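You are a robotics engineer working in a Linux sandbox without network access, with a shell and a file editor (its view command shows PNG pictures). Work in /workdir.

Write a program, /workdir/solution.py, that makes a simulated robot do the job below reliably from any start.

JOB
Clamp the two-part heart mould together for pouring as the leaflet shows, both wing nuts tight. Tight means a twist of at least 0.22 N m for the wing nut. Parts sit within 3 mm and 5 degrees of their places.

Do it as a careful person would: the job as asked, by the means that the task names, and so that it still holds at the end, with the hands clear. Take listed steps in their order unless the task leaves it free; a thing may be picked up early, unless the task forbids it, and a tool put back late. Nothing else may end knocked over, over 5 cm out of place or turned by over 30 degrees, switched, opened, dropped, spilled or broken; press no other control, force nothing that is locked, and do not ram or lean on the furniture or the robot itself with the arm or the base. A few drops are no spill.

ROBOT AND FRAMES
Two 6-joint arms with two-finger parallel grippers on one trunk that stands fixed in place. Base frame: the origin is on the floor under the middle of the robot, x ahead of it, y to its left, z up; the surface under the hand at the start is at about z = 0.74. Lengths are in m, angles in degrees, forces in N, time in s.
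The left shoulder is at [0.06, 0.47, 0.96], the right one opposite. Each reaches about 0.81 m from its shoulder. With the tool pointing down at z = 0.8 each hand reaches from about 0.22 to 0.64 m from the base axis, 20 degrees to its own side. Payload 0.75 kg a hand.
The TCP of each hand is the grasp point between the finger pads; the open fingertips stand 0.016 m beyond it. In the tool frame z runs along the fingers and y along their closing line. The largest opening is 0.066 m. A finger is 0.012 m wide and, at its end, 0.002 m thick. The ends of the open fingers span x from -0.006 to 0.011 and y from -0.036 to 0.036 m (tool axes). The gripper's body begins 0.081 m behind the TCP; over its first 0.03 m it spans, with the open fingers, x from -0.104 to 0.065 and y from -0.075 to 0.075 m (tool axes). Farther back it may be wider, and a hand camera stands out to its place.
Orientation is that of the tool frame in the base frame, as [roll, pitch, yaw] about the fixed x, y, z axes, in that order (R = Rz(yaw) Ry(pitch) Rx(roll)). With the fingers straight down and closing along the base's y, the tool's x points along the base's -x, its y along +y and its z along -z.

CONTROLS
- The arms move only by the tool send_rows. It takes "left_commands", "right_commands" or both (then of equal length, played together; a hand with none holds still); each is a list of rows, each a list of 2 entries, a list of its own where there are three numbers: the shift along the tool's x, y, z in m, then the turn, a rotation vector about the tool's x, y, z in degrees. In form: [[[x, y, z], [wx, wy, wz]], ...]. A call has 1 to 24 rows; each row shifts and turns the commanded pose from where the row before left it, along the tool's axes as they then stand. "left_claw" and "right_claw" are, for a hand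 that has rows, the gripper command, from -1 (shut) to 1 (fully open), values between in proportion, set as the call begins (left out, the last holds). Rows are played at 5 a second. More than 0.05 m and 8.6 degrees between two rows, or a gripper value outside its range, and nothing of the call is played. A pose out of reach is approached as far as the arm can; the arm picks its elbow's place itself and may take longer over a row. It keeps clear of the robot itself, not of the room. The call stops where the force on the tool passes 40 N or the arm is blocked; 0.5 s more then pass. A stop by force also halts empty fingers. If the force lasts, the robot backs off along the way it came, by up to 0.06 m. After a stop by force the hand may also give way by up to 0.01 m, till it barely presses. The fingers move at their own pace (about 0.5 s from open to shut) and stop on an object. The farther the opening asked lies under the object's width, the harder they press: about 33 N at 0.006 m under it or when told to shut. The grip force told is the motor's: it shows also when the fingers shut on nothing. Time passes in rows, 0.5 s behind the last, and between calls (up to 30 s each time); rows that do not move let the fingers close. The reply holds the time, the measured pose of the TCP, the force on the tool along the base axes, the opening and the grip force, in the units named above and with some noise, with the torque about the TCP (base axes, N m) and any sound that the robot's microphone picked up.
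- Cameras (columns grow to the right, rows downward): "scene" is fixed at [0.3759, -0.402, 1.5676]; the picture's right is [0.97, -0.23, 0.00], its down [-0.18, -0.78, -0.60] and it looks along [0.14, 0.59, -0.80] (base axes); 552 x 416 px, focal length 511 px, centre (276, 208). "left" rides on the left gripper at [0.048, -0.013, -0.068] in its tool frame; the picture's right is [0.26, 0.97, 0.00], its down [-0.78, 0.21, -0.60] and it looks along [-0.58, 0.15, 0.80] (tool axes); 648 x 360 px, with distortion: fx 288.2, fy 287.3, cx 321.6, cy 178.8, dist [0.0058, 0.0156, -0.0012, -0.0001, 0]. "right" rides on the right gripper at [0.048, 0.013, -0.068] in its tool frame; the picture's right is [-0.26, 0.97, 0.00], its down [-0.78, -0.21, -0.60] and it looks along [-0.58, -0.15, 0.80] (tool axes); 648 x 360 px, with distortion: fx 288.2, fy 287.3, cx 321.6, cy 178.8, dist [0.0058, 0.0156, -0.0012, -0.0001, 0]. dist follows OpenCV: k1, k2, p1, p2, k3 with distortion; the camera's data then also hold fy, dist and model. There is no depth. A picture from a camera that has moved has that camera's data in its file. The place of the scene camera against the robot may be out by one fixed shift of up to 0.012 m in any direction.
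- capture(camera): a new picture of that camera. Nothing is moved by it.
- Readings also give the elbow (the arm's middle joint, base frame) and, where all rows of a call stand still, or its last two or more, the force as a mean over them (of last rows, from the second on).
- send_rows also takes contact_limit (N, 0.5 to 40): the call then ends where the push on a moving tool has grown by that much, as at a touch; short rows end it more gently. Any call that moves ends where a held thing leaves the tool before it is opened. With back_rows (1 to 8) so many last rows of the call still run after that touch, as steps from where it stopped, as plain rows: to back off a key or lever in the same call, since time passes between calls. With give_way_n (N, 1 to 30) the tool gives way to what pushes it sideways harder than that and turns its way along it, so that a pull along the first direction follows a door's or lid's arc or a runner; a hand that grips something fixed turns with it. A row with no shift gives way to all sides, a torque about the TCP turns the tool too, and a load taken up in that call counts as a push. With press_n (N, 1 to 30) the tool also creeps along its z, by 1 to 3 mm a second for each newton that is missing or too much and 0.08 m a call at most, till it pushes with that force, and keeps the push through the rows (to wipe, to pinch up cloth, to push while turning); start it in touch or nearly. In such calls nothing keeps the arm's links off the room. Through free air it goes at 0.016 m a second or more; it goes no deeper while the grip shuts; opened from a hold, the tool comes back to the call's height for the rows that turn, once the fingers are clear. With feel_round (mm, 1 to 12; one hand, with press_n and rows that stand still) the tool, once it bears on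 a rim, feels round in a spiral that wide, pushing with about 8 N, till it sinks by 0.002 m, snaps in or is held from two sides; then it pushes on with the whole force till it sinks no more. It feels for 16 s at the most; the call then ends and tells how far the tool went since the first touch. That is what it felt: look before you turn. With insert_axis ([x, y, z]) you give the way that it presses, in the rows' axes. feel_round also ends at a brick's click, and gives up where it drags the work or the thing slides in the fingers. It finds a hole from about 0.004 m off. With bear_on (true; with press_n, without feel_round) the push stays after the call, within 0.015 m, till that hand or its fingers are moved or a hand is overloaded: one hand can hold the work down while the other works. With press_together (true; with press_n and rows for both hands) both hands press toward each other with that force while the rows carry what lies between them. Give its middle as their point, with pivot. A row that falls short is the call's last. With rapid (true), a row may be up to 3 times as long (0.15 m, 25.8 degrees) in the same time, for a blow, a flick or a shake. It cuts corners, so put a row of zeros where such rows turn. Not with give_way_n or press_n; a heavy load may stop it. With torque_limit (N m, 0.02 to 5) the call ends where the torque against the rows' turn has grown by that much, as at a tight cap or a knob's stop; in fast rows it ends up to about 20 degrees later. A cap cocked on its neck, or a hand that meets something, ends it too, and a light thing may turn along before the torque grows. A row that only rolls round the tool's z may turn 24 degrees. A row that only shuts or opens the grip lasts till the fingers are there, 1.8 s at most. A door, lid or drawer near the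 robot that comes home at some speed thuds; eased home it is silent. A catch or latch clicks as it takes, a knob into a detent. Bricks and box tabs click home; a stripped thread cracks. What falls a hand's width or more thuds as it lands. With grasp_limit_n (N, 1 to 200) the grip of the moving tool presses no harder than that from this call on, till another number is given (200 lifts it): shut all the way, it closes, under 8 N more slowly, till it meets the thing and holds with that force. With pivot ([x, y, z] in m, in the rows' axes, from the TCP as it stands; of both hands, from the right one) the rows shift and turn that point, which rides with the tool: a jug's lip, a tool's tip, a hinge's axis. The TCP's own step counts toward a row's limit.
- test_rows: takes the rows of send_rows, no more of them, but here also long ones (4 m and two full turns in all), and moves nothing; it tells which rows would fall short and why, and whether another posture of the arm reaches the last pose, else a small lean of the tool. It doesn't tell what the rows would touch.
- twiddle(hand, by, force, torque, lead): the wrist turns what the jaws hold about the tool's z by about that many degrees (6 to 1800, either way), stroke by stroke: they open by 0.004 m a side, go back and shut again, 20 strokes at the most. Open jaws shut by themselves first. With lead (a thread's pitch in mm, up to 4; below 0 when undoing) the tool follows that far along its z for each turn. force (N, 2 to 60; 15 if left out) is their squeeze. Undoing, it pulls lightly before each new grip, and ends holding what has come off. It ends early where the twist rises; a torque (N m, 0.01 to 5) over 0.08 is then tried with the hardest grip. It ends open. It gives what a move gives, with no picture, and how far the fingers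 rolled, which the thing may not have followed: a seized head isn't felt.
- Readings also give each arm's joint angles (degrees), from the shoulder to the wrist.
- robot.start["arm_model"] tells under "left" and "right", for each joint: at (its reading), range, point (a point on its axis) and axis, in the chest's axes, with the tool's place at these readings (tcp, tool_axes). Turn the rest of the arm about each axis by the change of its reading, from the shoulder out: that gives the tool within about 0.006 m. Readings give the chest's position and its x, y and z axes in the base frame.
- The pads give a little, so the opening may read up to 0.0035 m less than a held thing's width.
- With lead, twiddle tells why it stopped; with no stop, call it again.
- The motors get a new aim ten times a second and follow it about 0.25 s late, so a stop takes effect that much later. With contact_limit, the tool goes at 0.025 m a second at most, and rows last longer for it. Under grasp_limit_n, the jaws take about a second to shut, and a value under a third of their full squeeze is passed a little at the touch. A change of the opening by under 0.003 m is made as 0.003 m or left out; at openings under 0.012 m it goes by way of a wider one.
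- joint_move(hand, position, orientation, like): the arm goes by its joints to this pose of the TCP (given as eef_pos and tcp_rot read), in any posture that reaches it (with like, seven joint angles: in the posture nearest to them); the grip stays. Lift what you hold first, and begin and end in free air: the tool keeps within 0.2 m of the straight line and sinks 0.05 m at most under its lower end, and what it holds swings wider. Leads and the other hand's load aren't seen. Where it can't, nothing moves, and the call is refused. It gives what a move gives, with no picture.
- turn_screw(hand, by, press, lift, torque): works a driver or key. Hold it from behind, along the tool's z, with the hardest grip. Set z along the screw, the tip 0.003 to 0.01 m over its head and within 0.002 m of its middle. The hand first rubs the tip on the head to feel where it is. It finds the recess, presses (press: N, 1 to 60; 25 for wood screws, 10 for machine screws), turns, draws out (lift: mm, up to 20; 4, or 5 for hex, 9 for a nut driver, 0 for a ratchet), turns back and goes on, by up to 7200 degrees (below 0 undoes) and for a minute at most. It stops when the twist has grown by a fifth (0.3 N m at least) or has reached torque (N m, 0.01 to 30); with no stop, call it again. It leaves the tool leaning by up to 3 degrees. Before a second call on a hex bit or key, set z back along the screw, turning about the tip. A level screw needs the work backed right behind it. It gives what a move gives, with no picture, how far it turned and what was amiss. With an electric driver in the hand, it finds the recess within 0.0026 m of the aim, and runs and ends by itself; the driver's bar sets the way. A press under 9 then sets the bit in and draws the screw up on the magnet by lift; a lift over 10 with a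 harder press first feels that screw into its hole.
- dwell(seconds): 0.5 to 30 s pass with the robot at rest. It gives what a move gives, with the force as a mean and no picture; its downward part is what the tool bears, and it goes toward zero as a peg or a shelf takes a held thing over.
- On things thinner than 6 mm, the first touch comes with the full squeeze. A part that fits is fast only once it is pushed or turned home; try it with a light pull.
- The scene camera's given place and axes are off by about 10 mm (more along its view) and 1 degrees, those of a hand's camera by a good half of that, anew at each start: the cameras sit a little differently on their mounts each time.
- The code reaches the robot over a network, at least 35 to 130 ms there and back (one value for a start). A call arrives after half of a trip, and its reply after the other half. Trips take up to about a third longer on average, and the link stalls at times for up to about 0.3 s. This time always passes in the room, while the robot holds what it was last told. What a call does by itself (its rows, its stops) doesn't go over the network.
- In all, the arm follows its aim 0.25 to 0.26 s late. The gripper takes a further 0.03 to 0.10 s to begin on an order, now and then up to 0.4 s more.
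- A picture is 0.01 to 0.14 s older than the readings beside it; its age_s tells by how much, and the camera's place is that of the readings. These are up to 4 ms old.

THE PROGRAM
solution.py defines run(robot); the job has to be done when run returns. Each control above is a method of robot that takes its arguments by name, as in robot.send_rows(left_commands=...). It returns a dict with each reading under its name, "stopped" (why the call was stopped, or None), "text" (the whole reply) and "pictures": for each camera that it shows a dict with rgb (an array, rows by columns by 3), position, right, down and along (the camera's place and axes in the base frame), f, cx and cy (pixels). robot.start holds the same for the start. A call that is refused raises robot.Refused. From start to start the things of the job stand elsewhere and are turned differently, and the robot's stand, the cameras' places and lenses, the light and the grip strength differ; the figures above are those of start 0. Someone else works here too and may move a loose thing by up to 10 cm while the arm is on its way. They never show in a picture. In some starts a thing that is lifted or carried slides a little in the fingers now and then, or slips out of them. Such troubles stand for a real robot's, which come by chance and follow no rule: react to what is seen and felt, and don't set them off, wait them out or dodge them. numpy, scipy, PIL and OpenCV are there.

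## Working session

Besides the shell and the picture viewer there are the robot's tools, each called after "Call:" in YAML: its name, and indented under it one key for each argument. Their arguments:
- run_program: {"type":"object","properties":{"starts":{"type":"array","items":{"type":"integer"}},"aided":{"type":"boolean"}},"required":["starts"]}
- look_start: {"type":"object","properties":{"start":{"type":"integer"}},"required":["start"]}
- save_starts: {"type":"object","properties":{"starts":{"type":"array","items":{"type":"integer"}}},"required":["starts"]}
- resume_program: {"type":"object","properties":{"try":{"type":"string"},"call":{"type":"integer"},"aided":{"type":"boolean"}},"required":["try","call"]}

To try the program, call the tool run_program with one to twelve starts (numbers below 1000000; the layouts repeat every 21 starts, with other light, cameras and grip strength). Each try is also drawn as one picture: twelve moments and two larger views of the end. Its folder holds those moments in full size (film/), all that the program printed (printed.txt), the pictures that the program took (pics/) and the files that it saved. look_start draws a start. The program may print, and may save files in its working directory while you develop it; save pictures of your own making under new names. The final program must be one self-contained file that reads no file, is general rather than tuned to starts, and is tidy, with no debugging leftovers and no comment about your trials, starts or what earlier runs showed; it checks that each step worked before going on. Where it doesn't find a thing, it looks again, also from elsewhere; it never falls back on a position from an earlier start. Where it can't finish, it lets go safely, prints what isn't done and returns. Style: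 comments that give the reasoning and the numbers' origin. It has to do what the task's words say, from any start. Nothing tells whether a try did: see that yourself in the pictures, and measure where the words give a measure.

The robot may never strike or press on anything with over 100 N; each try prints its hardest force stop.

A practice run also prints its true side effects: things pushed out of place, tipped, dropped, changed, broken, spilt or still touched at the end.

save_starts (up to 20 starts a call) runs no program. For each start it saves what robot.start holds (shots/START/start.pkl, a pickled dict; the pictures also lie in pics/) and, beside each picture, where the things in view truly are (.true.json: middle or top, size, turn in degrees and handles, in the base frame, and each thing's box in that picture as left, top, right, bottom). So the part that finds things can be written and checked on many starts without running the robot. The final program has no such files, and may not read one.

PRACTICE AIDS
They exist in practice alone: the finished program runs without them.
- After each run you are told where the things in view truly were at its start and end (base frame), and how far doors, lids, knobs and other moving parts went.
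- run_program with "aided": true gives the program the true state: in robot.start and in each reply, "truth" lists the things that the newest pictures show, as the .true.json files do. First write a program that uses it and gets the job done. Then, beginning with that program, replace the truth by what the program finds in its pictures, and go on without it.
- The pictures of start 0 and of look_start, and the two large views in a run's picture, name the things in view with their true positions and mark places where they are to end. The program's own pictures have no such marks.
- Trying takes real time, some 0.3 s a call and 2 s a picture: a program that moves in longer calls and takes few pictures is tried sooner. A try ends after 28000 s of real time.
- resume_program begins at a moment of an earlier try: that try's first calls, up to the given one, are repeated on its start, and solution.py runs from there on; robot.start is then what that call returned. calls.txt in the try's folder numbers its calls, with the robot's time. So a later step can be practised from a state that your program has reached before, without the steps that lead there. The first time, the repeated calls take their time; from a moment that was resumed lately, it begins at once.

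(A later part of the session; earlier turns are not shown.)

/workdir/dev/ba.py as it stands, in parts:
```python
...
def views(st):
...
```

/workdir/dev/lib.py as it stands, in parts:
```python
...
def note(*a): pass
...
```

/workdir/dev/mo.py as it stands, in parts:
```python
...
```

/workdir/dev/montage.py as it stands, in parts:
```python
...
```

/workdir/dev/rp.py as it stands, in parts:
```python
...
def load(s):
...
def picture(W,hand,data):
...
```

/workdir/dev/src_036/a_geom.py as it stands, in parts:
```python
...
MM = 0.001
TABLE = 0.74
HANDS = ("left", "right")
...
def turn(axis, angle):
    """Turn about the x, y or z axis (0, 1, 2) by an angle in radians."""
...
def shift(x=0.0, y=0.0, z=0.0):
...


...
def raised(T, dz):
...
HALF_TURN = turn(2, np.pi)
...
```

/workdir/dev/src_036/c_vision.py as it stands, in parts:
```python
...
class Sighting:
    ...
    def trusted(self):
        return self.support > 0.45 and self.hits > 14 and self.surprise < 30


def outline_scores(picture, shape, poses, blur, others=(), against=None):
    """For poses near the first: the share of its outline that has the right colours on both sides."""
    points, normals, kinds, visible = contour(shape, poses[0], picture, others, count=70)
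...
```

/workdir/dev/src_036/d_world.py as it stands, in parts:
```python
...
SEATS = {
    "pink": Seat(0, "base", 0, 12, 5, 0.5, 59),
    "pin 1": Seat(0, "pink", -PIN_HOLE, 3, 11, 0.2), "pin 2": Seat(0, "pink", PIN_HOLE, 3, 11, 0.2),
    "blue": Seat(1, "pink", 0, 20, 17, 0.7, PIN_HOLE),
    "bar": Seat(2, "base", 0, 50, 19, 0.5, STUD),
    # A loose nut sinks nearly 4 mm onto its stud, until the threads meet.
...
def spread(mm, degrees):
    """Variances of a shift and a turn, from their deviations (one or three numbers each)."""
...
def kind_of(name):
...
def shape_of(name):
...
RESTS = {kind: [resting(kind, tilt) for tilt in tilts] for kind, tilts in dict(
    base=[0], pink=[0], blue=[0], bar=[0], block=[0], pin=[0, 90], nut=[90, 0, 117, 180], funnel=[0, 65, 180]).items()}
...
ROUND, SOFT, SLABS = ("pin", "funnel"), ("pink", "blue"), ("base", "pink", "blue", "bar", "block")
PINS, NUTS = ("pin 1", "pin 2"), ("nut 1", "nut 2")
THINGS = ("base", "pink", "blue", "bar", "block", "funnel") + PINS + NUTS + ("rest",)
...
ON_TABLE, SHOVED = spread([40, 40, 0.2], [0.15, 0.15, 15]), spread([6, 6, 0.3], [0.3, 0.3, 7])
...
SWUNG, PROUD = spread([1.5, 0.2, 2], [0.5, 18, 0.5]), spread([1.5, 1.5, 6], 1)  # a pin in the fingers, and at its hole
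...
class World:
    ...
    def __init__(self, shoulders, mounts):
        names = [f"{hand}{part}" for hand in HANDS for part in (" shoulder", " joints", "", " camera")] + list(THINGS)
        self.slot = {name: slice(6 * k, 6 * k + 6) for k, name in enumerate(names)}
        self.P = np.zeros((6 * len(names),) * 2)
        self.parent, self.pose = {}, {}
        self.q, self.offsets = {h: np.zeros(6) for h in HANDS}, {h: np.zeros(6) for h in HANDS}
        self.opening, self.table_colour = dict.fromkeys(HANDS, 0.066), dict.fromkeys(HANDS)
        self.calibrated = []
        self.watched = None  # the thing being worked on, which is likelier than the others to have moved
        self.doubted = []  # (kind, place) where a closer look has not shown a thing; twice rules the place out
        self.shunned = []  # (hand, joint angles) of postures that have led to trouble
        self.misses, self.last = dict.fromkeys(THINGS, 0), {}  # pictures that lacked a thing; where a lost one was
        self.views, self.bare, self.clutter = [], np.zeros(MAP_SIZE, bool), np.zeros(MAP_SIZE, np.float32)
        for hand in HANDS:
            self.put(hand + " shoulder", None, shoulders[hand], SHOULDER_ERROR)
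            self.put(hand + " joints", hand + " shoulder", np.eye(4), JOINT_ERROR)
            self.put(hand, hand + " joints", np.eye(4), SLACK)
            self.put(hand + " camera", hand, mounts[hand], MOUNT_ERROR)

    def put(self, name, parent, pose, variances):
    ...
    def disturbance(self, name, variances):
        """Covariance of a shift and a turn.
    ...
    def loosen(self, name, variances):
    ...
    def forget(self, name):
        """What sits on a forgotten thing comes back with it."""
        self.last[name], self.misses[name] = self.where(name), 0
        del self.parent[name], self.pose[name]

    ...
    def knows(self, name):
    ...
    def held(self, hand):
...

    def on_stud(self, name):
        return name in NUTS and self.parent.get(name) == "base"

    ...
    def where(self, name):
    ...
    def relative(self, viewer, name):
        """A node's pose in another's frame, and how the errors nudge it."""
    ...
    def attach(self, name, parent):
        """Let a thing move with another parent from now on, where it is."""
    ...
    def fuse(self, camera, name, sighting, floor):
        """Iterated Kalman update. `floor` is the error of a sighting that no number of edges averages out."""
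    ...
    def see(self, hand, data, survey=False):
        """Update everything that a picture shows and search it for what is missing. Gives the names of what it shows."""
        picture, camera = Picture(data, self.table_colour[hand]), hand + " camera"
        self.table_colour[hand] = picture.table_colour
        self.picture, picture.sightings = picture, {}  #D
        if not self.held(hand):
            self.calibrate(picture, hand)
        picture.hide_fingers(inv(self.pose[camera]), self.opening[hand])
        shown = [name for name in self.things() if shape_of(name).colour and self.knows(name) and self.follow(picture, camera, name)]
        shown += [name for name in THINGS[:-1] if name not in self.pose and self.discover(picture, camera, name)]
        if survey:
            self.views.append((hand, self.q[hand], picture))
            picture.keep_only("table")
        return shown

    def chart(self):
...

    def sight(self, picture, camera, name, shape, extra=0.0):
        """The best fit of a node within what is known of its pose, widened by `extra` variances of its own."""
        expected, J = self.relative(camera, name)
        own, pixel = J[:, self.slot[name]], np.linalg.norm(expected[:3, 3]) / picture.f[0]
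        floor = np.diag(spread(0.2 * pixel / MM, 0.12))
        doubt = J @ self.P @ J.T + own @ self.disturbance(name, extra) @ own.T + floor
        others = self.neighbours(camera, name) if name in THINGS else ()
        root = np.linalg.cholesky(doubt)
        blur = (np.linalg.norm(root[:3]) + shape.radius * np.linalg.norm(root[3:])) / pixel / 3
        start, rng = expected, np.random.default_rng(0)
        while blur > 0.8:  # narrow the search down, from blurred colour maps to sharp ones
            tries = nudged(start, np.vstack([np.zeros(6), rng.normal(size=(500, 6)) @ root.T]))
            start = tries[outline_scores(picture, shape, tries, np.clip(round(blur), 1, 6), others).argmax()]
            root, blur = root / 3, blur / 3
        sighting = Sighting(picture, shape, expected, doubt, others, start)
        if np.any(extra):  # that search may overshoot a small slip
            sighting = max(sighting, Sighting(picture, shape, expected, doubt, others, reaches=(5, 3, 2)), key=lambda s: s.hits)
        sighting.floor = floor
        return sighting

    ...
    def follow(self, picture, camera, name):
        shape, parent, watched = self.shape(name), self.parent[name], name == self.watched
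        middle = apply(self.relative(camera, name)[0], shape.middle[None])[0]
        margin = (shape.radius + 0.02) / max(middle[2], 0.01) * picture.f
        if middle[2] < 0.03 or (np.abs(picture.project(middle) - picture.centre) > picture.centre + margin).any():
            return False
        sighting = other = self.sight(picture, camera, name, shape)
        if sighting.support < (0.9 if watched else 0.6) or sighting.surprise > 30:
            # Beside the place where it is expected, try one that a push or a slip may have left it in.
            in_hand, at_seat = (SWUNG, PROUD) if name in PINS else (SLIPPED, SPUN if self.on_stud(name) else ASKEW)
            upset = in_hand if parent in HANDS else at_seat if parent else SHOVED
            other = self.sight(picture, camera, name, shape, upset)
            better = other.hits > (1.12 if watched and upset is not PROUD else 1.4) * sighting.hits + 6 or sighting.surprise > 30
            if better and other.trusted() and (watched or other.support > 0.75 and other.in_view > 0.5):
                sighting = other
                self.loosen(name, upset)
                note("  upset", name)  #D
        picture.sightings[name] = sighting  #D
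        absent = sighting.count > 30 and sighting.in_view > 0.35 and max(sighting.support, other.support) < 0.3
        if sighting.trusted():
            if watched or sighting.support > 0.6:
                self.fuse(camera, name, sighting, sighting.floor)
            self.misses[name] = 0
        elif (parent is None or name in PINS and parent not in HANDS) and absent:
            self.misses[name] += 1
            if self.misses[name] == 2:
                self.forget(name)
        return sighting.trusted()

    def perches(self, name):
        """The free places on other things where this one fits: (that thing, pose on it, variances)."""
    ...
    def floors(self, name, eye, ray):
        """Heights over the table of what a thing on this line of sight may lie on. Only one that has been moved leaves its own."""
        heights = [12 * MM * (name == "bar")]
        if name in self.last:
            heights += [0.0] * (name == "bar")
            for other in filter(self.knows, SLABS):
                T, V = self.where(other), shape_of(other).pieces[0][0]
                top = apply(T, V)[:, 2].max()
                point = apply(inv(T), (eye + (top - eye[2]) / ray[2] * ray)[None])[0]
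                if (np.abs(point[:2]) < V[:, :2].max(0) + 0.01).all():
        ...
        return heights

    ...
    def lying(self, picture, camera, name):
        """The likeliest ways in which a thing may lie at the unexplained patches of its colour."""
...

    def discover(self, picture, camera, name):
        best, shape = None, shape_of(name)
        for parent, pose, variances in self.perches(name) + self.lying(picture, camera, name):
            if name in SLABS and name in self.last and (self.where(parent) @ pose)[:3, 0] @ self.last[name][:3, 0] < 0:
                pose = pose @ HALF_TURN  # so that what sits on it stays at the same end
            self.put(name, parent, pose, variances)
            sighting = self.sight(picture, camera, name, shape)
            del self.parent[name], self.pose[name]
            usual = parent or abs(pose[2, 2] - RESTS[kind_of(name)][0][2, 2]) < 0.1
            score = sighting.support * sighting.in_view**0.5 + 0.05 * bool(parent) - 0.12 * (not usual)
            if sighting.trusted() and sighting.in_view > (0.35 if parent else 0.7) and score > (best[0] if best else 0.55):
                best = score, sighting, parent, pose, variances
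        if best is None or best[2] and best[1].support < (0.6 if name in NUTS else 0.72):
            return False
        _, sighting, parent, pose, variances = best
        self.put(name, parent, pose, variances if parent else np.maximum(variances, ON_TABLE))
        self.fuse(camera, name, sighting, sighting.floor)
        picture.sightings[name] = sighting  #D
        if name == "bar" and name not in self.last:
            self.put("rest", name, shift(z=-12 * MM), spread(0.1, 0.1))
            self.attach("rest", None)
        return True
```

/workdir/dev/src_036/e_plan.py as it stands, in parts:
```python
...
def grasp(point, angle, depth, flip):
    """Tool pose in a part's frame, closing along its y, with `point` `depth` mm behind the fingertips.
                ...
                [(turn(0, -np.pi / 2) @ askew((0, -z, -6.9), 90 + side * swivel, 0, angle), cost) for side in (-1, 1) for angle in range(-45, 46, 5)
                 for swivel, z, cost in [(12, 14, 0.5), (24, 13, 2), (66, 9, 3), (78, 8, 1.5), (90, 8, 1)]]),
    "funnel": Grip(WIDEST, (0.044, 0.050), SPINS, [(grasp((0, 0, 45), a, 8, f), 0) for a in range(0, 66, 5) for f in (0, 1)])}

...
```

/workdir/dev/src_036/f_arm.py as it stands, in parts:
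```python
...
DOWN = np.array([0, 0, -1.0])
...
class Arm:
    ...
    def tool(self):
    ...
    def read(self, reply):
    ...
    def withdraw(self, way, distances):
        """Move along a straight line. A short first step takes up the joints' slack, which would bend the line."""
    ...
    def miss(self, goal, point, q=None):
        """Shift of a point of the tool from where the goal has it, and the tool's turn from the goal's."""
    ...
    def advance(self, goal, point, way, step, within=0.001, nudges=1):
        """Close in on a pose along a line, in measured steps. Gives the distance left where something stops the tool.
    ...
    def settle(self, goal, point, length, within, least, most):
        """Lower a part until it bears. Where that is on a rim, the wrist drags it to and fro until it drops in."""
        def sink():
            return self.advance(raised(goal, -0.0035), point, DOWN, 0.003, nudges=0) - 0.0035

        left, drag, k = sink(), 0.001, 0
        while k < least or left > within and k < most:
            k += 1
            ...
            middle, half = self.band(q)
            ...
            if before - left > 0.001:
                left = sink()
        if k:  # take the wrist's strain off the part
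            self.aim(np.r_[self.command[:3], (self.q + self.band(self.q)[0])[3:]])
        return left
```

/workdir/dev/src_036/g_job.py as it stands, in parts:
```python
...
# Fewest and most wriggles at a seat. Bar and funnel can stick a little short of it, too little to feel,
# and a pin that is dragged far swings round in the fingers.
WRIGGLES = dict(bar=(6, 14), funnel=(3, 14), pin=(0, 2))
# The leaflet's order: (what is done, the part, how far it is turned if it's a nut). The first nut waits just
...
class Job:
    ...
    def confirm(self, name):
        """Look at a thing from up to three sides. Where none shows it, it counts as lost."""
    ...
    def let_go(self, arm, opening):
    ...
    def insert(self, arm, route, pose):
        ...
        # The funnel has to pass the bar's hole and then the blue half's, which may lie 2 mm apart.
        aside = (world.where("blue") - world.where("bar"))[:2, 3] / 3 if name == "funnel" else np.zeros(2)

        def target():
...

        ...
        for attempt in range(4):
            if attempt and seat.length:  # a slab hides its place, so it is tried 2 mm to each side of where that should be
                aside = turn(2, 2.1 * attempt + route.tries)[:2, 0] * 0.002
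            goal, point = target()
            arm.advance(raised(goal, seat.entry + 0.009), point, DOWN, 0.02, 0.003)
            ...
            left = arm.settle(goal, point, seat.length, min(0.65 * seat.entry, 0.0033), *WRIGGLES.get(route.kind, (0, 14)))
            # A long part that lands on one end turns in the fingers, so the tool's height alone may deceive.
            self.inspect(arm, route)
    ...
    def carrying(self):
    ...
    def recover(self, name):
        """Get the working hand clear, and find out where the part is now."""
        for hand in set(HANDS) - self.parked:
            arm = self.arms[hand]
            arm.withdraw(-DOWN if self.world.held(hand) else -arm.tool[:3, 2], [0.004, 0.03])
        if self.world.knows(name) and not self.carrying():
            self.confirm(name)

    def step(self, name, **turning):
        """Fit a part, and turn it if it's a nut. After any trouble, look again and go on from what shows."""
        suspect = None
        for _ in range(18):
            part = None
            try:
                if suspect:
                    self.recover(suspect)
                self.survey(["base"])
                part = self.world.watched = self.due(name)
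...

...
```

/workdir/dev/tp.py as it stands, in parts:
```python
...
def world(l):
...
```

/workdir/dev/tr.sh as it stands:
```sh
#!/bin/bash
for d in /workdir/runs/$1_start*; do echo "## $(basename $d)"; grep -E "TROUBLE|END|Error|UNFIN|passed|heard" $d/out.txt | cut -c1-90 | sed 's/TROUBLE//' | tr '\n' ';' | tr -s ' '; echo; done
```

```bash
cd /workdir/dev; export OMP_NUM_THREADS=1; cat > lg.py <<'E'
# lg.py run hand n0 n1 [names]: raw readings per call, and truth
import sys,pickle,glob,numpy as np
np.set_printoptions(precision=1,suppress=True,linewidth=220)
run,h,a,b=sys.argv[1:5];h=dict(l='left',r='right')[h]
for n,nm,k,r in pickle.load(open(glob.glob('/workdir/runs/'+run)[0]+'/log.pkl','rb')):
    if int(a)<=n<=int(b):
        if nm=='capture': print(n,'   ',*[f"{t['name'][-8:]} {np.array(t['centre'])*1e3} y{t['yaw']} t{t['tilt']}" for t in r.get('truth',[]) if any(w in t['name'] for w in sys.argv[5:])])
        else: print(n,nm[:5],np.array(r[h+'_eef_pos'])*1e3,np.array(r[h+'_tcp_rot']),'F',np.array(r[h+'_contact_force']),'w',round(r[h+'_grip_width']*1e3,1),r['stopped'] or '')
E
python3 lg.py 036_start107 r 610 645 base funnel
```

```text
610     amp base [436. -11. 774.] y82.0 t0 g funnel [437. -11. 846.] y9.0 t0
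611 joint [437.7  -9.7 857.4] [-179.5   16.  -127.9] F [1.8 1.1 3.4] w 45.8 
612 dwell [437.7  -9.7 857.1] [-179.5   16.  -127.9] F [0.3 0.9 3. ] w 45.8 
613     amp base [436. -11. 774.] y82.0 t0 g funnel [437. -11. 830.] y9.0 t0
614 joint [437.7 -10.  852.5] [-179.5   16.  -128. ] F [1.6 0.2 3.3] w 45.8 
615 joint [436.5 -10.2 851.2] [-179.8   15.8 -128.3] F [1.4 2.8 3.2] w 45.8 
616 joint [437.1  -9.5 847.1] [-179.7   16.  -128. ] F [-1.6 -1.6  3.3] w 45.8 
617 joint [436.9  -9.7 842.5] [-179.8   16.1 -128.3] F [0.8 1.8 2.8] w 45.8 
618 joint [437.1  -9.9 842. ] [-179.7   16.1 -128.2] F [-1.  -2.1  8.2] w 45.8 
619 joint [437.1 -10.2 841.9] [ 180.    16.1 -128.4] F [-2.8 -4.8  6.1] w 45.8 
620 joint [436.7 -10.6 841.1] [-179.5   15.8 -127.9] F [1.7 0.7 5.7] w 45.8 
621 joint [437.2 -10.4 841. ] [-179.5   16.  -128.2] F [-3.7 -5.3  8.4] w 45.8 
622 joint [437.4 -10.7 841.1] [-179.8   16.  -128. ] F [-0.3 -1.5  5.5] w 45.8 
623 joint [437.2 -10.4 841.1] [-179.3   16.  -127.8] F [-3.9 -4.8  8.3] w 45.8 
624 joint [438.2 -10.5 841. ] [ 179.9   16.1 -128.2] F [-1.9 -2.   8.1] w 45.8 
625 joint [437.  -11.5 841. ] [ 179.7   15.6 -128. ] F [-0.9 -1.9  4.4] w 45.8 
626 joint [438.3  -9.9 840.9] [ 179.9   16.3 -127.8] F [ 0.  -1.5  8.4] w 45.8 
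627 joint [437.8 -10.9 841. ] [ 179.4   15.9 -128.2] F [-1.8 -3.4  2.8] w 45.6 
628 joint [437.2 -10.6 841.1] [-179.7   15.8 -127.7] F [-1.5 -2.2  4.7] w 45.6 
629 joint [438.  -10.  840.7] [-179.9   16.2 -128. ] F [-3.9 -5.5  7.3] w 45.6 
630 joint [437.7 -11.  840.5] [ 179.6   15.8 -128.1] F [2.7 2.6 4. ] w 45.6 
631 joint [437.5  -9.9 839.7] [-179.3   16.1 -127.5] F [0.3 1.3 8.6] w 45.6 
632 joint [438.  -10.4 839.5] [ 179.7   16.1 -128. ] F [-1.  -2.2  4.3] w 45.6 
633 joint [438.1 -10.5 839.4] [ 179.6   16.1 -128. ] F [-1.2 -1.6  5.3] w 45.6 
634 dwell [438.1 -10.5 839.3] [ 179.6   16.1 -128. ] F [ 0.1 -1.5  5.3] w 45.6 
635     amp base [436. -11. 774.] y82.0 t0 g funnel [437. -12. 812.] y8.0 t1
636 joint [437.7 -10.4 839.5] [ 179.7   16.1 -127.9] F [  2.3   2.5 -11.1] w 45.6 
637 joint [437.1  -8.3 865.4] [ 179.6   16.3 -127.9] F [ 0.9  0.6 -3.6] w 45.6 
638 joint [436.9  -9.3 858. ] [-179.3   16.5 -128.1] F [0.3 0.5 3.7] w 45.6 
639 dwell [436.9  -9.4 857.3] [-179.3   16.5 -128. ] F [1.5 0.8 3.6] w 45.6 
640     amp base [432. -15. 774.] y82.0 t0 g funnel [436. -11. 830.] y8.0 t1
641 joint [437.   -9.6 853.5] [-179.3   16.2 -128. ] F [-7.4 -9.9  0.6] w 45.6 
642 joint [436.8 -10.1 850. ] [-179.2   16.3 -128. ] F [-4.7 -5.8  1.3] w 45.6 
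643 joint [439.1  -7.8 850. ] [-179.1   16.9 -128. ] F [-2.9 -3.5  2.8] w 45.6 
644 joint [437.6  -8.7 849.5] [-179.4   16.3 -128.2] F [-2.2 -3.3  6.3] w 45.6 
645 joint [436.4  -9.9 849.5] [-179.    15.8 -127.7] F [-3.2 -4.8  2.5] w 45.6 
```

```bash
cd /workdir/runs; awk '/run the first nut/{f=1} f && $1<=412' 036_start117/out.txt | grep -v travel | cut -c1-250 | tail -n 48
```

```text
 317 destination [ 0.42 -0.32  0.75] False
 320   see r nut 1^:0.82/111[ 2.3  0.2  0.3 -0.   1.4]
 322   advance [(1.5, 0.3, 11.4), (0.0, -0.1, -0.5)]
 326   advance [(0.4, 0.1, 3.8), (0.6, 0.2, 0.7), (0.7, 0.2, 0.6), (0.8, 0.3, 0.5)]
 332   see r nut 1:0.91/104[ 0.8  0.2  0.3 -0.5  0.1]
 332 route nut 1 right 9.3 False [ 0. 10. 21.] 45.0
 335   see r nut 1:0.86/95[ 0.9  0.2  0.3 -0.4  0.1]
 338   see r nut 1:0.64/118[ 0.9  0.2  0.3 -0.2  0.1]
 339   advance [(0.4, -0.4, -0.5)]
 339   align [0.5]
 342   advance [(3.1, 6.0, 7.0), (1.9, 2.2, 3.0), (0.2, -0.0, 0.5)]
 342   align [0.4]
 343 width 0.0
 347 TROUBLE missed nut 1
 353   see r nut 1!:0.04/96
 356   see r nut 1:0.94/95[ 1.  -0.   0.2 -0.5  0.7]
 356 route nut 1 right 10.1 False [ 0. 10. 21.] 45.0
 360   see r base:0.78/114[ 1.9  0.3 -0.  -0.3  0. ] nut 1:0.93/90[ 0.9  0.   0.2 -0.8  0.7]
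 363   see r base:0.82/111[ 1.9  0.3 -0.  -0.3  0. ] nut 1:0.90/113[ 0.9 -0.1  0.1 -0.9  0.7]
 364   advance [(0.1, 0.4, -0.0)]
 364   align [0.3]
 367   advance [(1.1, -6.6, 7.4), (0.3, -2.7, 3.0), (0.7, -0.3, 0.6)]
 367   align [0.7]
 368 width 0.0368
 372   see r base:0.88/61[ 1.9  0.3 -0.  -0.3  0. ] nut 1^:0.80/109[ 0.8 -0.7  0.2 -0.7  0.2]
 372 destination [ 0.52 -0.01  0.81] True
 373 REFUSED it found no way there; nothing moved [  -5.37   30.12  109.6    53.     63.71 -136.35] {'hand': 'right', 'position': [0.5222430008002583, -0.013544933745390952, 0.8659467467349115], 'like': [36.59484048327855, 46.218996078053834, 0.0, 66
 377   see r base:0.84/62[ 1.9  0.4 -0.  -0.3  0. ] nut 1^:0.69/83[ 1.5 -0.2  1.4  0.   0.2]
 378   advance [(0.4, 0.3, -0.1)]
 380   see r base:0.93/71[ 1.9  0.4 -0.1 -0.3  0. ] blue!:0.32/70 nut 1^:0.76/85[ 1.1 -0.7  1.7  0.3 -0.8]
 381   advance [(-0.4, 0.5, 0.1)]
 381   align [0.7]
 383   advance [(1.3, 0.9, 9.2), (0.8, 0.6, 9.0)]
 384   feel [-0.41  0.37] [0.71 0.53 5.55] 1.7
 385   feel [ 0.07 -0.77] [-1.09 -1.26  2.16] 1.1
 386   advance [(0.3, 1.4, 5.1)]
 389   see r base!:0.42/41 blue!:0.15/72 nut 1^:0.47/33[ 2.1 -0.7  1.  48.7  4.6]
 389 TROUBLE nut 1 has shifted in the fingers
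 391 TROUBLE nut 1 slipped out
 392 REFUSED it found no way there; nothing moved [ 35.2   49.84  65.09  44.18  43.86 113.04] {'hand': 'right', 'position': [0.4735698038667427, -0.012743528177698749, 0.951226240723256], 'like': [61.31926807603726, 38.05553114442012, 0.0, 70.7438814
 392 REFUSED it found no way there; nothing moved [ 35.2   49.84  65.09  44.18  43.86 113.04] {'hand': 'right', 'position': [0.475788789863187, -0.035643809330637044, 0.8632708668477659], 'like': [48.40125945688534, 41.50476500180308, 0.0, 67.3877961
 393 STOP stopped (right hand): the held thing left the tool; the commanded pose is now the measured one
 398   upset bar
 398   see r base!:0.02/100 blue!:0.03/122 bar:0.86/158 funnel:0.97/86
 401   see r base:0.65/50[ 2.9  7.4 -0.1  4.7  0. ] pink!:0.00/25 blue!:0.14/65 bar:0.87/193 block:1.00/75 funnel:0.86/120 nut 2:0.93/31
 404   see r base!:0.50/24 blue!:0.27/21 bar:0.82/66 block:0.99/164 nut 2:0.98/39
 407   see r pink!:0.01/28 blue!:0.11/79 bar:0.74/79 block:0.99/144 funnel:0.97/141 nut 2:0.97/38
 411   see l base:0.54/50[ 2.9  7.4 -0.1  4.7  0. ] pink!:0.12/25 blue!:0.36/59 bar:0.82/151 funnel:0.82/81
```

```bash
cd /workdir/dev; export OMP_NUM_THREADS=1; python3 lg.py 036_start117 r 377 398 base nut; python3 lg.py 036_start117 r 338 353 nut;  python3 mo.py 036_start117 338 353 380 389
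```

```text
377     amp base [443.   2. 774.] y-10.0 t0 wing nut [522.  -7. 844.] y150.0 t1 wing nut [ 558. -146.  748.] y2.0 t90
378 joint [518.4 -17.7 838.2] [-178.9  -44.5   77. ] F [2.2 0.3 2.6] w 36.8 
379 dwell [518.8 -19.  836.6] [-178.7  -44.1   76.5] F [-2.  -1.8  2.4] w 36.8 
380     amp base [443.   2. 774.] y-10.0 t0 wing nut [522. -12. 825.] y149.0 t1 wing nut [ 558. -146.  748.] y2.0 t90
381 joint [517.8 -17.4 832.1] [-177.8  -44.    76.4] F [-11.1  -7.7   1.7] w 36.8 
382 joint [519.3 -17.1 830.6] [-178.2  -44.4   76.3] F [3.2 1.5 3.8] w 36.8 
383 joint [518.9 -17.4 830.5] [-178.   -44.3   76.2] F [-3.4 -2.1  5.1] w 36.8 
384 joint [518.8 -17.5 830.5] [-178.   -44.4   76.3] F [2.8 2.5 4.3] w 36.8 
385 joint [517.2 -19.1 827.2] [-177.7  -43.7   76.5] F [-1.9  0.9  3.7] w 36.8 
386 joint [518.5 -16.6 826.6] [-177.7  -44.3   76.4] F [-10.8 -10.5   7.2] w 15.1 
387 joint [518.6 -16.6 826.6] [-177.6  -44.5   76.4] F [-9.  -6.7  5.7] w 14.5 
388 dwell [518.6 -16.6 826.6] [-177.6  -44.6   76.4] F [-8.4 -7.3  5.1] w 14.5 
389     amp base [444.   3. 774.] y-10.0 t0 wing nut [521. -11. 816.] y100.0 t0 wing nut [ 558. -146.  748.] y2.0 t90
390 joint [518.4 -16.9 826.8] [-177.3  -44.4   76.3] F [ 8.   6.1 -8.7] w 14.5 
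391 joint [519.5 -24.6 830.3] [-175.4  -42.4   74.5] F [  9.6   5.7 -15.7] w 1.4 
392 joint [518.2 -28.7 830.4] [-173.6  -40.6   72.8] F [ 17.1  13.1 -18.9] w 1.2 
393 joint [513.1 -26.3 847.7] [178.3 -36.4  88.8] F [5.9 3.5 1.1] w 0.0 stopped (right hand): the held thing left the tool; the commanded pose is now the measured one
394 joint [472.7 -38.7 840.5] [-173.4   19.2 -130.6] F [ 9.  11.4 -2.7] w 0.0 
395 joint [473.5 -14.2 927.5] [157.2 -51.3  28.7] F [ 8.2 12.  -1.6] w 0.0 
396 send_ [473.1 -14.2 927. ] [157.6 -51.2  28.3] F [-1.4 -2.4 -0.4] w 65.8 
397 dwell [473.1 -14.2 927.1] [157.6 -51.2  28.3] F [-1.5 -2.5 -0.9] w 65.8 
398     amp base [442.  -5. 774.] y-15.0 t0 wing nut [518. -25. 816.] y82.0 t0 wing nut [ 558. -146.  748.] y2.0 t90
338     wing nut [ 422. -315.  748.] y160.0 t90 wing nut [ 558. -146.  748.] y2.0 t90
339 joint [ 430.5 -293.9  769.2] [-177.6   45.2   73.4] F [10.4  7.9 -5.6] w 53.6 
340 joint [ 429.4 -298.2  765.3] [-177.5   45.2   73.5] F [10.5  7.  -6.4] w 53.6 
341 joint [ 428.1 -301.9  761.3] [-178.    45.5   73.5] F [ 9.3  7.9 -5.4] w 53.6 
342 joint [ 426.5 -304.1  758.8] [-177.6   45.5   73.9] F [10.   7.5 -6.3] w 53.6 
343 send_ [ 428.3 -304.3  764.1] [-177.8   45.1   73.4] F [-0.3 -0.2  0.7] w 0.0 
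344 send_ [ 428.6 -303.8  763.2] [-177.9   44.8   73.4] F [ 6.7  4.5 -2.3] w 53.6 
345 joint [ 429.7 -302.8  766.9] [-177.9   45.    73.2] F [-4.3 -4.1 -1.4] w 53.6 
346 joint [ 434.2 -287.9  781.1] [-177.9   45.3   73.7] F [-9.  -7.1  3.2] w 53.6 
347 joint [ 441.8 -264.6  805.9] [-178.1   45.1   73.5] F [-10.   -8.7   1.8] w 53.6 
348 joint [ 442.  -263.2  808.3] [-178.    45.2   73.4] F [-9.9 -7.6  2.5] w 53.6 
349 joint [ 448.2 -245.2  827.6] [-178.1   45.1   73.5] F [-11.2  -9.8   2.3] w 53.6 
350 joint [ 440.7 -331.5  829.5] [157.3 -51.1 178.7] F [14.1  1.  -4. ] w 53.6 
351 send_ [ 440.2 -331.4  829.9] [157.3 -51.2 178.7] F [13.9  1.7 -5.2] w 65.5 
352 dwell [ 439.8 -331.4  830.1] [157.3 -51.2 178.7] F [12.7  2.4 -4.5] w 65.5 
353     wing nut [ 440. -355.  748.] y5.0 t90 wing nut [ 558. -146.  748.] y2.0 t90
```

View /workdir/view/a.png

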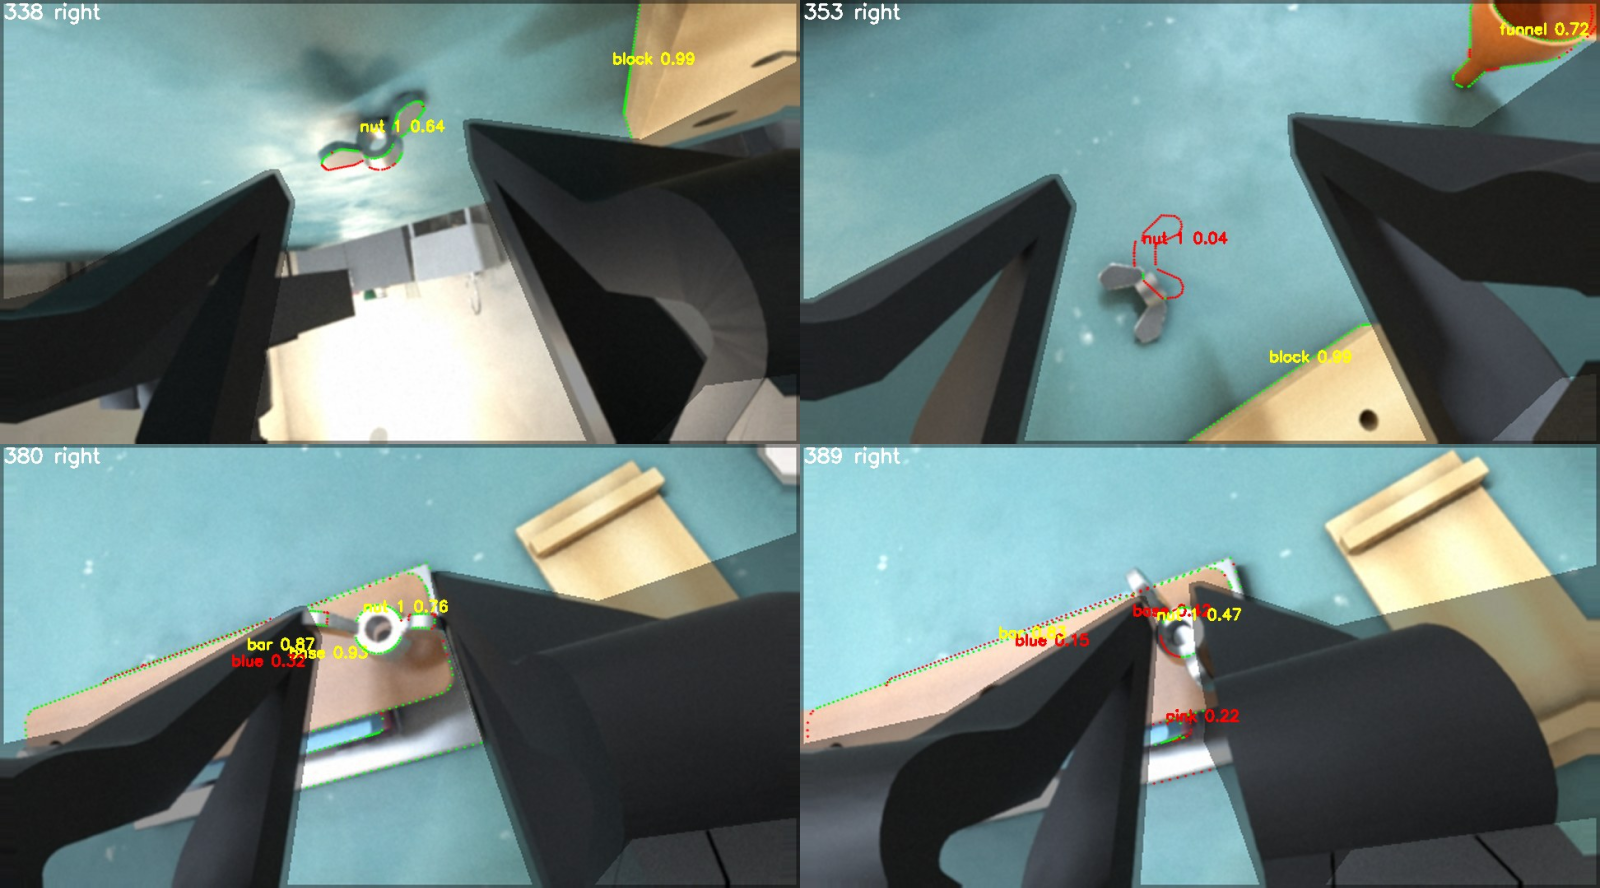

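```bash
cd /workdir/dev; cat > st.py <<'E'
# st.py runs: per kind, the wriggles and result of each seating attempt
import sys,glob,re,collections
out=collections.defaultdict(list)
for run in sys.argv[1:]:
  for d in sorted(glob.glob(f'/workdir/runs/{run}_start*')):
    k=None;f=0;cur=[]
    for l in open(d+'/out.txt'):
        m=re.match(r' *\d+ route (\w+)',l)
        if m:
            if cur: out[k].append('+'.join(cur)+'!')
            k=m[1];f=0;cur=[]
        if ' feel ' in l or ' peck ' in l: f+=1
        m=re.match(r' *\d+ left ([-\d.]+)',l)
        if m: cur.append(f'{f}:{float(m[1]):.0f}');f=0
        m=re.match(r' *\d+ placed\? .*(True|False)',l)
        if m: out[k].append('+'.join(cur)+('' if m[1]=='True' else 'X'));cur=[]
    if cur: out[k].append('+'.join(cur)+'!')
for k,v in out.items(): print(k,' '.join(x[:60] for x in v))
E
python3 st.py 035 036
```

```text
pink 0:1 4:2 0:2 10:3+3:1 0:2 0:2 0:1 0:3+0:1 2:3 0:0 0:1 0:0 1:1 0:1 0:2 7:1X 14:4+11:1X 0:2 1:0 0:2 0:1 0:1 0:2 14:3 0:1
pin 0:0 1:0 0:-0 2:9+1:-0 0:-0 1:0 0:-1 1:-1 0:-1 0:-0 1:0 0:0 0:-0 0:-0 0:0 0:-0 1:0 1:0 0:0 0:1 0:0 1:-0 2:8+2:7+2:7+2:6+2:7+2:6+2:6+2:6! 1:-1 1:-1 1:-1 0:-0 0:0 2:11+0:0 1:0 0:-0 0:-0 0:-0 1:-0 0:-0 0:0 0:-0 0:-1 0:-0 0:-0 0:-0 0:0 0:-0 0:-1 1:0 0:-0 0:-0
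blue 0:0 14:11+14:12+14:11+14:11+14:11+7:3 0:1 0:0 0:1 0:1 0:0 0:1 0:1 0:0 0:0 0:-0 0:1 1:1 0:1 8:3+2:1 0:0 14:11+6:1 0:1 0:-2 0:1 0:0 0:0
bar 6:0 6:1 6:-2 6:-0 6:0 6:0 6:0 6:0 6:-0 6:2 6:-1 6:0 6:0 6:0 6:1 6:0 6:1 6:1 6:0 6:1 6:2 14:21! 14:9+6:1X 6:1
nut 0:2 0:1 0:0 0:0 1:1 0:1 0:1 0:2 0:2 2:0 0:1 0:1 0:1 0:0 0:1 0:1 2:1 0:0 0:1 0:2 0:1 0:2 5:2 0:2 0:2 0:1 10:1 0:2 0:0 0:1 1:1 0:1 4:0 0:1 0:1 0:1 1:2 3:1 1:1 0:2 0:1
funnel 3:-2 4:-2 14:10! 3:-2 7:3+6:3 3:-2 3:-2 5:-3 3:-3 3:-3 3:-3 5:0 14:8+14:18+14:18+14:18+14:18+14:18+14:18+14:18! 14:17+14:16+14:18+14:17+14:16+14:17+14:16+14:17! 14:18+14:18+14:17+14:17+14:17+14:17! 14:17! 5:1 3:-0 3:0 3:-0 3:0 14:8+4:-1 3:-0
```

```bash
cd /workdir/dev; ./tr.sh 035 | cut -c1-420; ./tr.sh 036 | cut -c1-420
```

```text
## 035_start0
 328 bar does not show; 340 bar is not where it was; 392 bar slipped out; 405 bar is out of reach; 415 bar is out of reach; 424 bar is out of reach; 429 bar is out of reach; 429 END t=416.6 real=642;
## 035_start11
 308 blue does not go in; 926 END t=1011.1 real=1906;
## 035_start13
 57 pink does not show; 66 pink is not where it was; 823 END t=1017.3 real=1881;
## 035_start14
 303 nut 1 slipped out; 724 funnel slipped out; 734 TEXT ['heard: thud']; 762 funnel is out of reach; 764 funnel is not where it was; 798 funnel is out of reach; 800 funnel is not where it was; 942 END t=1127.5 real=2169;
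## 035_start15
 352 nut 1 does not show; 783 END t=972.6 real=1797;
## 035_start16
 410 nut 1 has moved; 827 END t=957.1 real=1982;
## 035_start17
 791 END t=965.6 real=1750;
## 035_start18
 38 pink slipped out; 813 END t=951.6 real=1695;
## 035_start19
 43 pink does not show; 55 pink is not where it was; 795 END t=932.2 real=1798;
## 035_start4
 219 blue does not show; 225 blue is not where it was; 749 END t=897.3 real=1754;
## 035_start7
 498 nut 2 has moved; 521 missed nut 2; 535 nut 2 is not where it was; 780 END t=915.5 real=1744;
## 035_start9
 189 pin 1 does not go in; 262 pin 1 does not go in; 932 END t=1054.4 real=1868;
## 036_start105
 558 nut 2 slipped out; 868 END t=1081.9 real=2249;
## 036_start106
 442 nut 2 does not show; 448 nut 2 is not where it was; 451 nut 2 is out of reach; 458 nut 2 is out of reach; 548 nut 2 is out of reach; 553 nut 2 is out of reach; 642 nut 2 is out of reach; 647 nut 2 is out of reach; 736 nut 2 is out of reach; 736 END t=942.4 real=1640;
## 036_start107
 713 funnel does not go in; 823 funnel does not go in; 970 funnel does not go in;1084 funnel does not go in;1227 funnel does not go in;1311 funnel has shifted in the fingers;1402 END t=1459.6 real=4552;
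## 036_start108
 919 END t=1011.7 real=2159;
## 036_start110
 754 END t=910.7 real=1897;
## 036_start111
 675 END t=829.4 real=1825;
## 036_start113
 232 bar slipped out; 665 END t=830.2 real=1753;
## 036_start114
 230 blue slipped out; 757 END t=911.6 real=1903;
## 036_start115
 673 END t=825.0 real=1937;
## 036_start117
 168 blue does not show; 347 missed nut 1; 389 nut 1 has shifted in the fingers; 391 nut 1 slipped out; 414 nut 1 is out of reach; 513 bar slipped out; 642 bar slipped out; 793 UNFINISHED can't find base; 794 END t=801.3 real=1817;
## 036_start119
 138 UNFINISHED can't find pin 1, pin 2; 139 END t=160.1 real=241;
## 036_start125
 684 END t=844.1 real=1822;
```

```bash
cd /workdir/dev; cat > ed.py <<'E'
def sub(f,a,b,n=1):
    p='/workdir/dev/src/'+f;s=open(p).read()
    assert s.count(a)==n,(f,a,s.count(a))
    open(p,'w').write(s.replace(a,b))
E
cat > t1.py <<'E'
from ed import sub
f='d_world.py'
sub(f,'''        self.views, self.bare,''','''        self.proof = dict.fromkeys(THINGS, 0.0)  # how well the best picture has borne each thing out
        self.views, self.bare,''')
sub(f,'''        self.last[name], self.misses[name] = self.where(name), 0
''','''        self.last[name], self.misses[name], self.proof[name] = self.where(name), 0, 0.0
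''')
sub(f,'''    def on_stud(self, name):''','''    def cover(self):
        """The topmost slab of the mould so far. It shows better than the base, and tells where that is."""
        return next((name for name in ("bar", "blue", "pink") if self.parent.get(name) == SEATS[name].host), "base")

    def on_stud(self, name):''')
sub(f,'''        if survey:
            self.views.append(''','''        if survey:
            # A poor fit may be a look-alike, so the search for a better one goes on.
            shown += [name for name in THINGS[:-1] if 0 < self.proof[name] < 0.8 and self.parent[name] is None
                      and self.discover(picture, camera, name)]
            self.views.append(''')
sub(f,'''    def sight(self, picture, camera, name, shape, extra=0.0):
        """The best fit of a node within what is known of its pose, widened by `extra` variances of its own."""
        expected, J = self.relative(camera, name)
        own, pixel = J[:, self.slot[name]], np.linalg.norm(expected[:3, 3]) / picture.f[0]
        floor = np.diag(spread(0.2 * pixel / MM, 0.12))
        doubt = J @ self.P @ J.T + own @ self.disturbance(name, extra) @ own.T + floor
''','''    def sight(self, picture, camera, name, shape, upset=None):
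        """The best fit of a node within what is known of its pose, widened by an upset: (thing, further variances)."""
        expected, J = self.relative(camera, name)
        pixel = np.linalg.norm(expected[:3, 3]) / picture.f[0]
        floor = np.diag(spread(0.2 * pixel / MM, 0.12))
        doubt = J @ self.P @ J.T + floor
        if upset:
            doubt += J[:, self.slot[upset[0]]] @ self.disturbance(*upset) @ J[:, self.slot[upset[0]]].T
''')
sub(f,"        if np.any(extra):  # that","        if upset:  # that")
sub(f,'''            upset = in_hand if parent in HANDS else at_seat if parent else SHOVED
            other = self.sight(picture, camera, name, shape, upset)
            better = other.hits > (1.12 if watched and upset is not PROUD else 1.4) * sighting.hits + 6 or sighting.surprise > 30
            if better and other.trusted() and (watched or other.support > 0.75 and other.in_view > 0.5):
                sighting = other
                self.loosen(name, upset)
                note("  upset", name)  #D
''','''            whole = name == self.cover() and not watched  # a seated slab that isn't handled only moves with the base
            upset = ("base", SHOVED) if whole else (name, in_hand if parent in HANDS else at_seat if parent else SHOVED)
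            other = self.sight(picture, camera, name, shape, upset)
            better = other.hits > (1.12 if watched and upset[1] is not PROUD else 1.4) * sighting.hits + 6 or sighting.surprise > 30
            if better and other.trusted() and (watched or other.support > 0.75 and (other.in_view > 0.5 or whole and other.hits > 28)):
                sighting = other
                self.loosen(*upset)
                note("  upset", name, upset[0])  #D
''')
sub(f,'''            self.misses[name] = 0
        elif''','''            self.misses[name], self.proof[name] = 0, max(self.proof[name], sighting.score())
        elif''')
sub(f,'''        heights = [12 * MM * (name == "bar")]
        if name in self.last:
''','''        if name == self.cover() != "base":
            return [dict(pink=12, blue=32, bar=50)[name] * MM]
        heights = [12 * MM * (name == "bar")]
        if name in self.last:
''')
a=open('src/'+f).read();i=a.index('    def discover(')
open('src/'+f,'w').write(a[:i]+'''    def discover(self, picture, camera, name):
        """Search a picture for a thing. The base is sought by the slab on top of it."""
        face = self.cover() if name == "base" else name
        best, before = None, (dict(self.parent), dict(self.pose), self.P.copy())
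        for parent, pose, variances in self.perches(name) + self.lying(picture, camera, face):
            if face != name:
                pose, variances = raised(pose, TABLE - pose[2, 3]), ON_TABLE / [64, 64, 1, 1, 1, 9]
            if name in SLABS and name in self.last and (self.where(parent) @ pose)[:3, 0] @ self.last[name][:3, 0] < 0:
                pose = pose @ HALF_TURN  # so that what sits on it stays at the same end
            self.put(name, parent, pose, variances)
            sighting = self.sight(picture, camera, face, shape_of(face))
            usual = parent or abs(pose[2, 2] - RESTS[kind_of(name)][0][2, 2]) < 0.1
            score = sighting.score() + 0.05 * bool(parent) - 0.12 * (not usual)
            enough = best[0] if best else max(0.55, self.proof[name] + 0.1)
            if sighting.trusted() and sighting.in_view > (0.35 if parent else 0.7) and score > enough:
                best = score, sighting, parent, pose, variances
        self.parent, self.pose, self.P = before
        if best is None or best[2] and best[1].support < (0.6 if name in NUTS else 0.72):
            return False
        self.proof[name], sighting, parent, pose, variances = best
        self.put(name, parent, pose, variances if parent else np.maximum(variances, ON_TABLE))
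        self.fuse(camera, face, sighting, sighting.floor)
        picture.sightings[face] = sighting  #D
        note("  found", name, round(self.proof[name], 2), self.where(name)[:3, 3].round(3))  #D
        if name == "bar" and name not in self.last:
            self.put("rest", name, shift(z=-12 * MM), spread(0.1, 0.1))
            self.attach("rest", None)
        return True
''')
sub('c_vision.py','''        return self.support > 0.45 and self.hits > 14 and self.surprise < 30
''','''        return self.support > 0.45 and self.hits > 14 and self.surprise < 30

    def score(self):
        return self.support * self.in_view**0.5
''')
f='e_plan.py'
sub(f,'''(78, 8, 1.5), (90, 8, 1)]]),''','''(78, 8, 1.5), (90, 8, 1)]]
                + [(turn(2, np.pi / 2) @ grasp((0, 0, 13), a, 2.5, f), 1) for a in range(65, 171, 5) for f in (0, 1)]),''')
f='f_arm.py'
sub(f,'''        def sink():
            return self.advance(raised(goal, -0.0035), point, DOWN, 0.003, nudges=0) - 0.0035

        left, drag, k = sink(), 0.001, 0
''','''        def sink(aside):
            return self.advance(shift(*aside, -0.0035) @ goal, point, DOWN, 0.003, nudges=0) - 0.0035

        left, drag, k = sink([0, 0]), 0.001, 0
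''')
sub(f,'''                left = sink()
''','''                left = sink(miss[:2])
''')
f='g_job.py'
sub(f,'''# and a pin that is dragged far swings round in the fingers.
WRIGGLES = dict(bar=(6, 14), funnel=(3, 14), pin=(0, 2))''','''# but a funnel that is dragged far wedges itself in, and a pin swings round in the fingers.
WRIGGLES = dict(bar=(6, 14), funnel=(3, 5), pin=(0, 2))''')
sub(f,'''        aside = (world.where("blue") - world.where("bar"))[:2, 3] / 3 if name == "funnel" else np.zeros(2)
''','''        aside = middle = (world.where("blue") - world.where("bar"))[:2, 3] / 3 if name == "funnel" else np.zeros(2)
''')
sub(f,'''            if attempt and seat.length:  # a slab hides its place, so it is tried 2 mm to each side of where that should be
                aside = turn(2, 2.1 * attempt + route.tries)[:2, 0] * 0.002
''','''            if attempt and route.kind not in ("pin", "nut"):  # the others hide their places, so they are tried to each side
                aside = middle + turn(2, 2.1 * attempt + route.tries)[:2, 0] * (0.002 if seat.length else 0.001)
''')
sub(f,'''            # A long part that lands''','''            if name in NUTS and abs(arm.width - route.width) > 0.0025:  # its stud has twisted it round, and holds it now
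                break
            # A long part that lands''')
sub(f,'''            arm = self.arms[hand]
            arm.withdraw(-DOWN if self.world.held(hand) else -arm.tool[:3, 2], [0.004, 0.03])
        if self.world.knows(name) and not self.carrying():
            self.confirm(name)
''','''            arm = self.arms[hand]
            if self.world.held(hand):
                arm.withdraw(-DOWN, [0.004, 0.03])
            else:  # the fingers may still pinch what has slipped out of them
                self.let_go(arm, max(arm.width, 0.024))
        for thing in (name, self.world.cover()):
            if self.world.knows(thing) and not self.carrying():
                self.confirm(thing)
''')
sub(f,'''        """Get the working hand clear, and find out where the part is now."""''','''        """Get the working hand clear, and find out where the part and the mould are now."""''')
sub(f,'''        suspect = None
        for _ in range(18):
            part = None
            try:
                if suspect:
                    self.recover(suspect)
''','''        part, shaken = name, False
        for _ in range(18):
            try:
                if shaken:
                    self.recover(part)
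''')
sub(f,'''                suspect = None
            except Trouble as trouble:
                note("TROUBLE", trouble)  #D
                suspect = part
''','''                shaken = False
            except Trouble as trouble:
                note("TROUBLE", trouble)  #D
                shaken = True
''')
E
python3 t1.py && ./mk.py tr=8 && export OMP_NUM_THREADS=1 && python3 tv.py 036_start119 036_start111 034_start18 034_start1 035_start14
```

```text
036_start119 0.5s/pic missing ['bar', 'pin 1', 'pin 2'] max [  7.08 228.2    0.41  25.94   0.1 ] {'block': array([ -7.08, 228.2 ,   0.04,  25.94,   0.03])}
036_start111 0.5s/pic missing [] max [0.93 1.32 0.49 0.44 0.15] {}
034_start18 0.5s/pic missing [] max [1.26 1.31 0.45 0.5  0.28] {}
034_start1 0.5s/pic missing [] max [3.28 3.51 0.45 0.78 0.17] {'base': array([ 0.99,  3.45,  0.35, -0.78,  0.16]), 'pink': array([ 1.93,  3.51,  0.02, -0.14,  0.01]), 'nut 1': array([-3.28, -0.45,  0.32, -0.34,  0.13])}
035_start14 0.5s/pic missing [] max [4.53 2.46 0.48 1.29 0.17] {'pink': array([ 3.58,  2.46,  0.04, -0.68,  0.08]), 'blue': array([ 4.53,  0.92, -0.02, -0.56,  0.03])}
```

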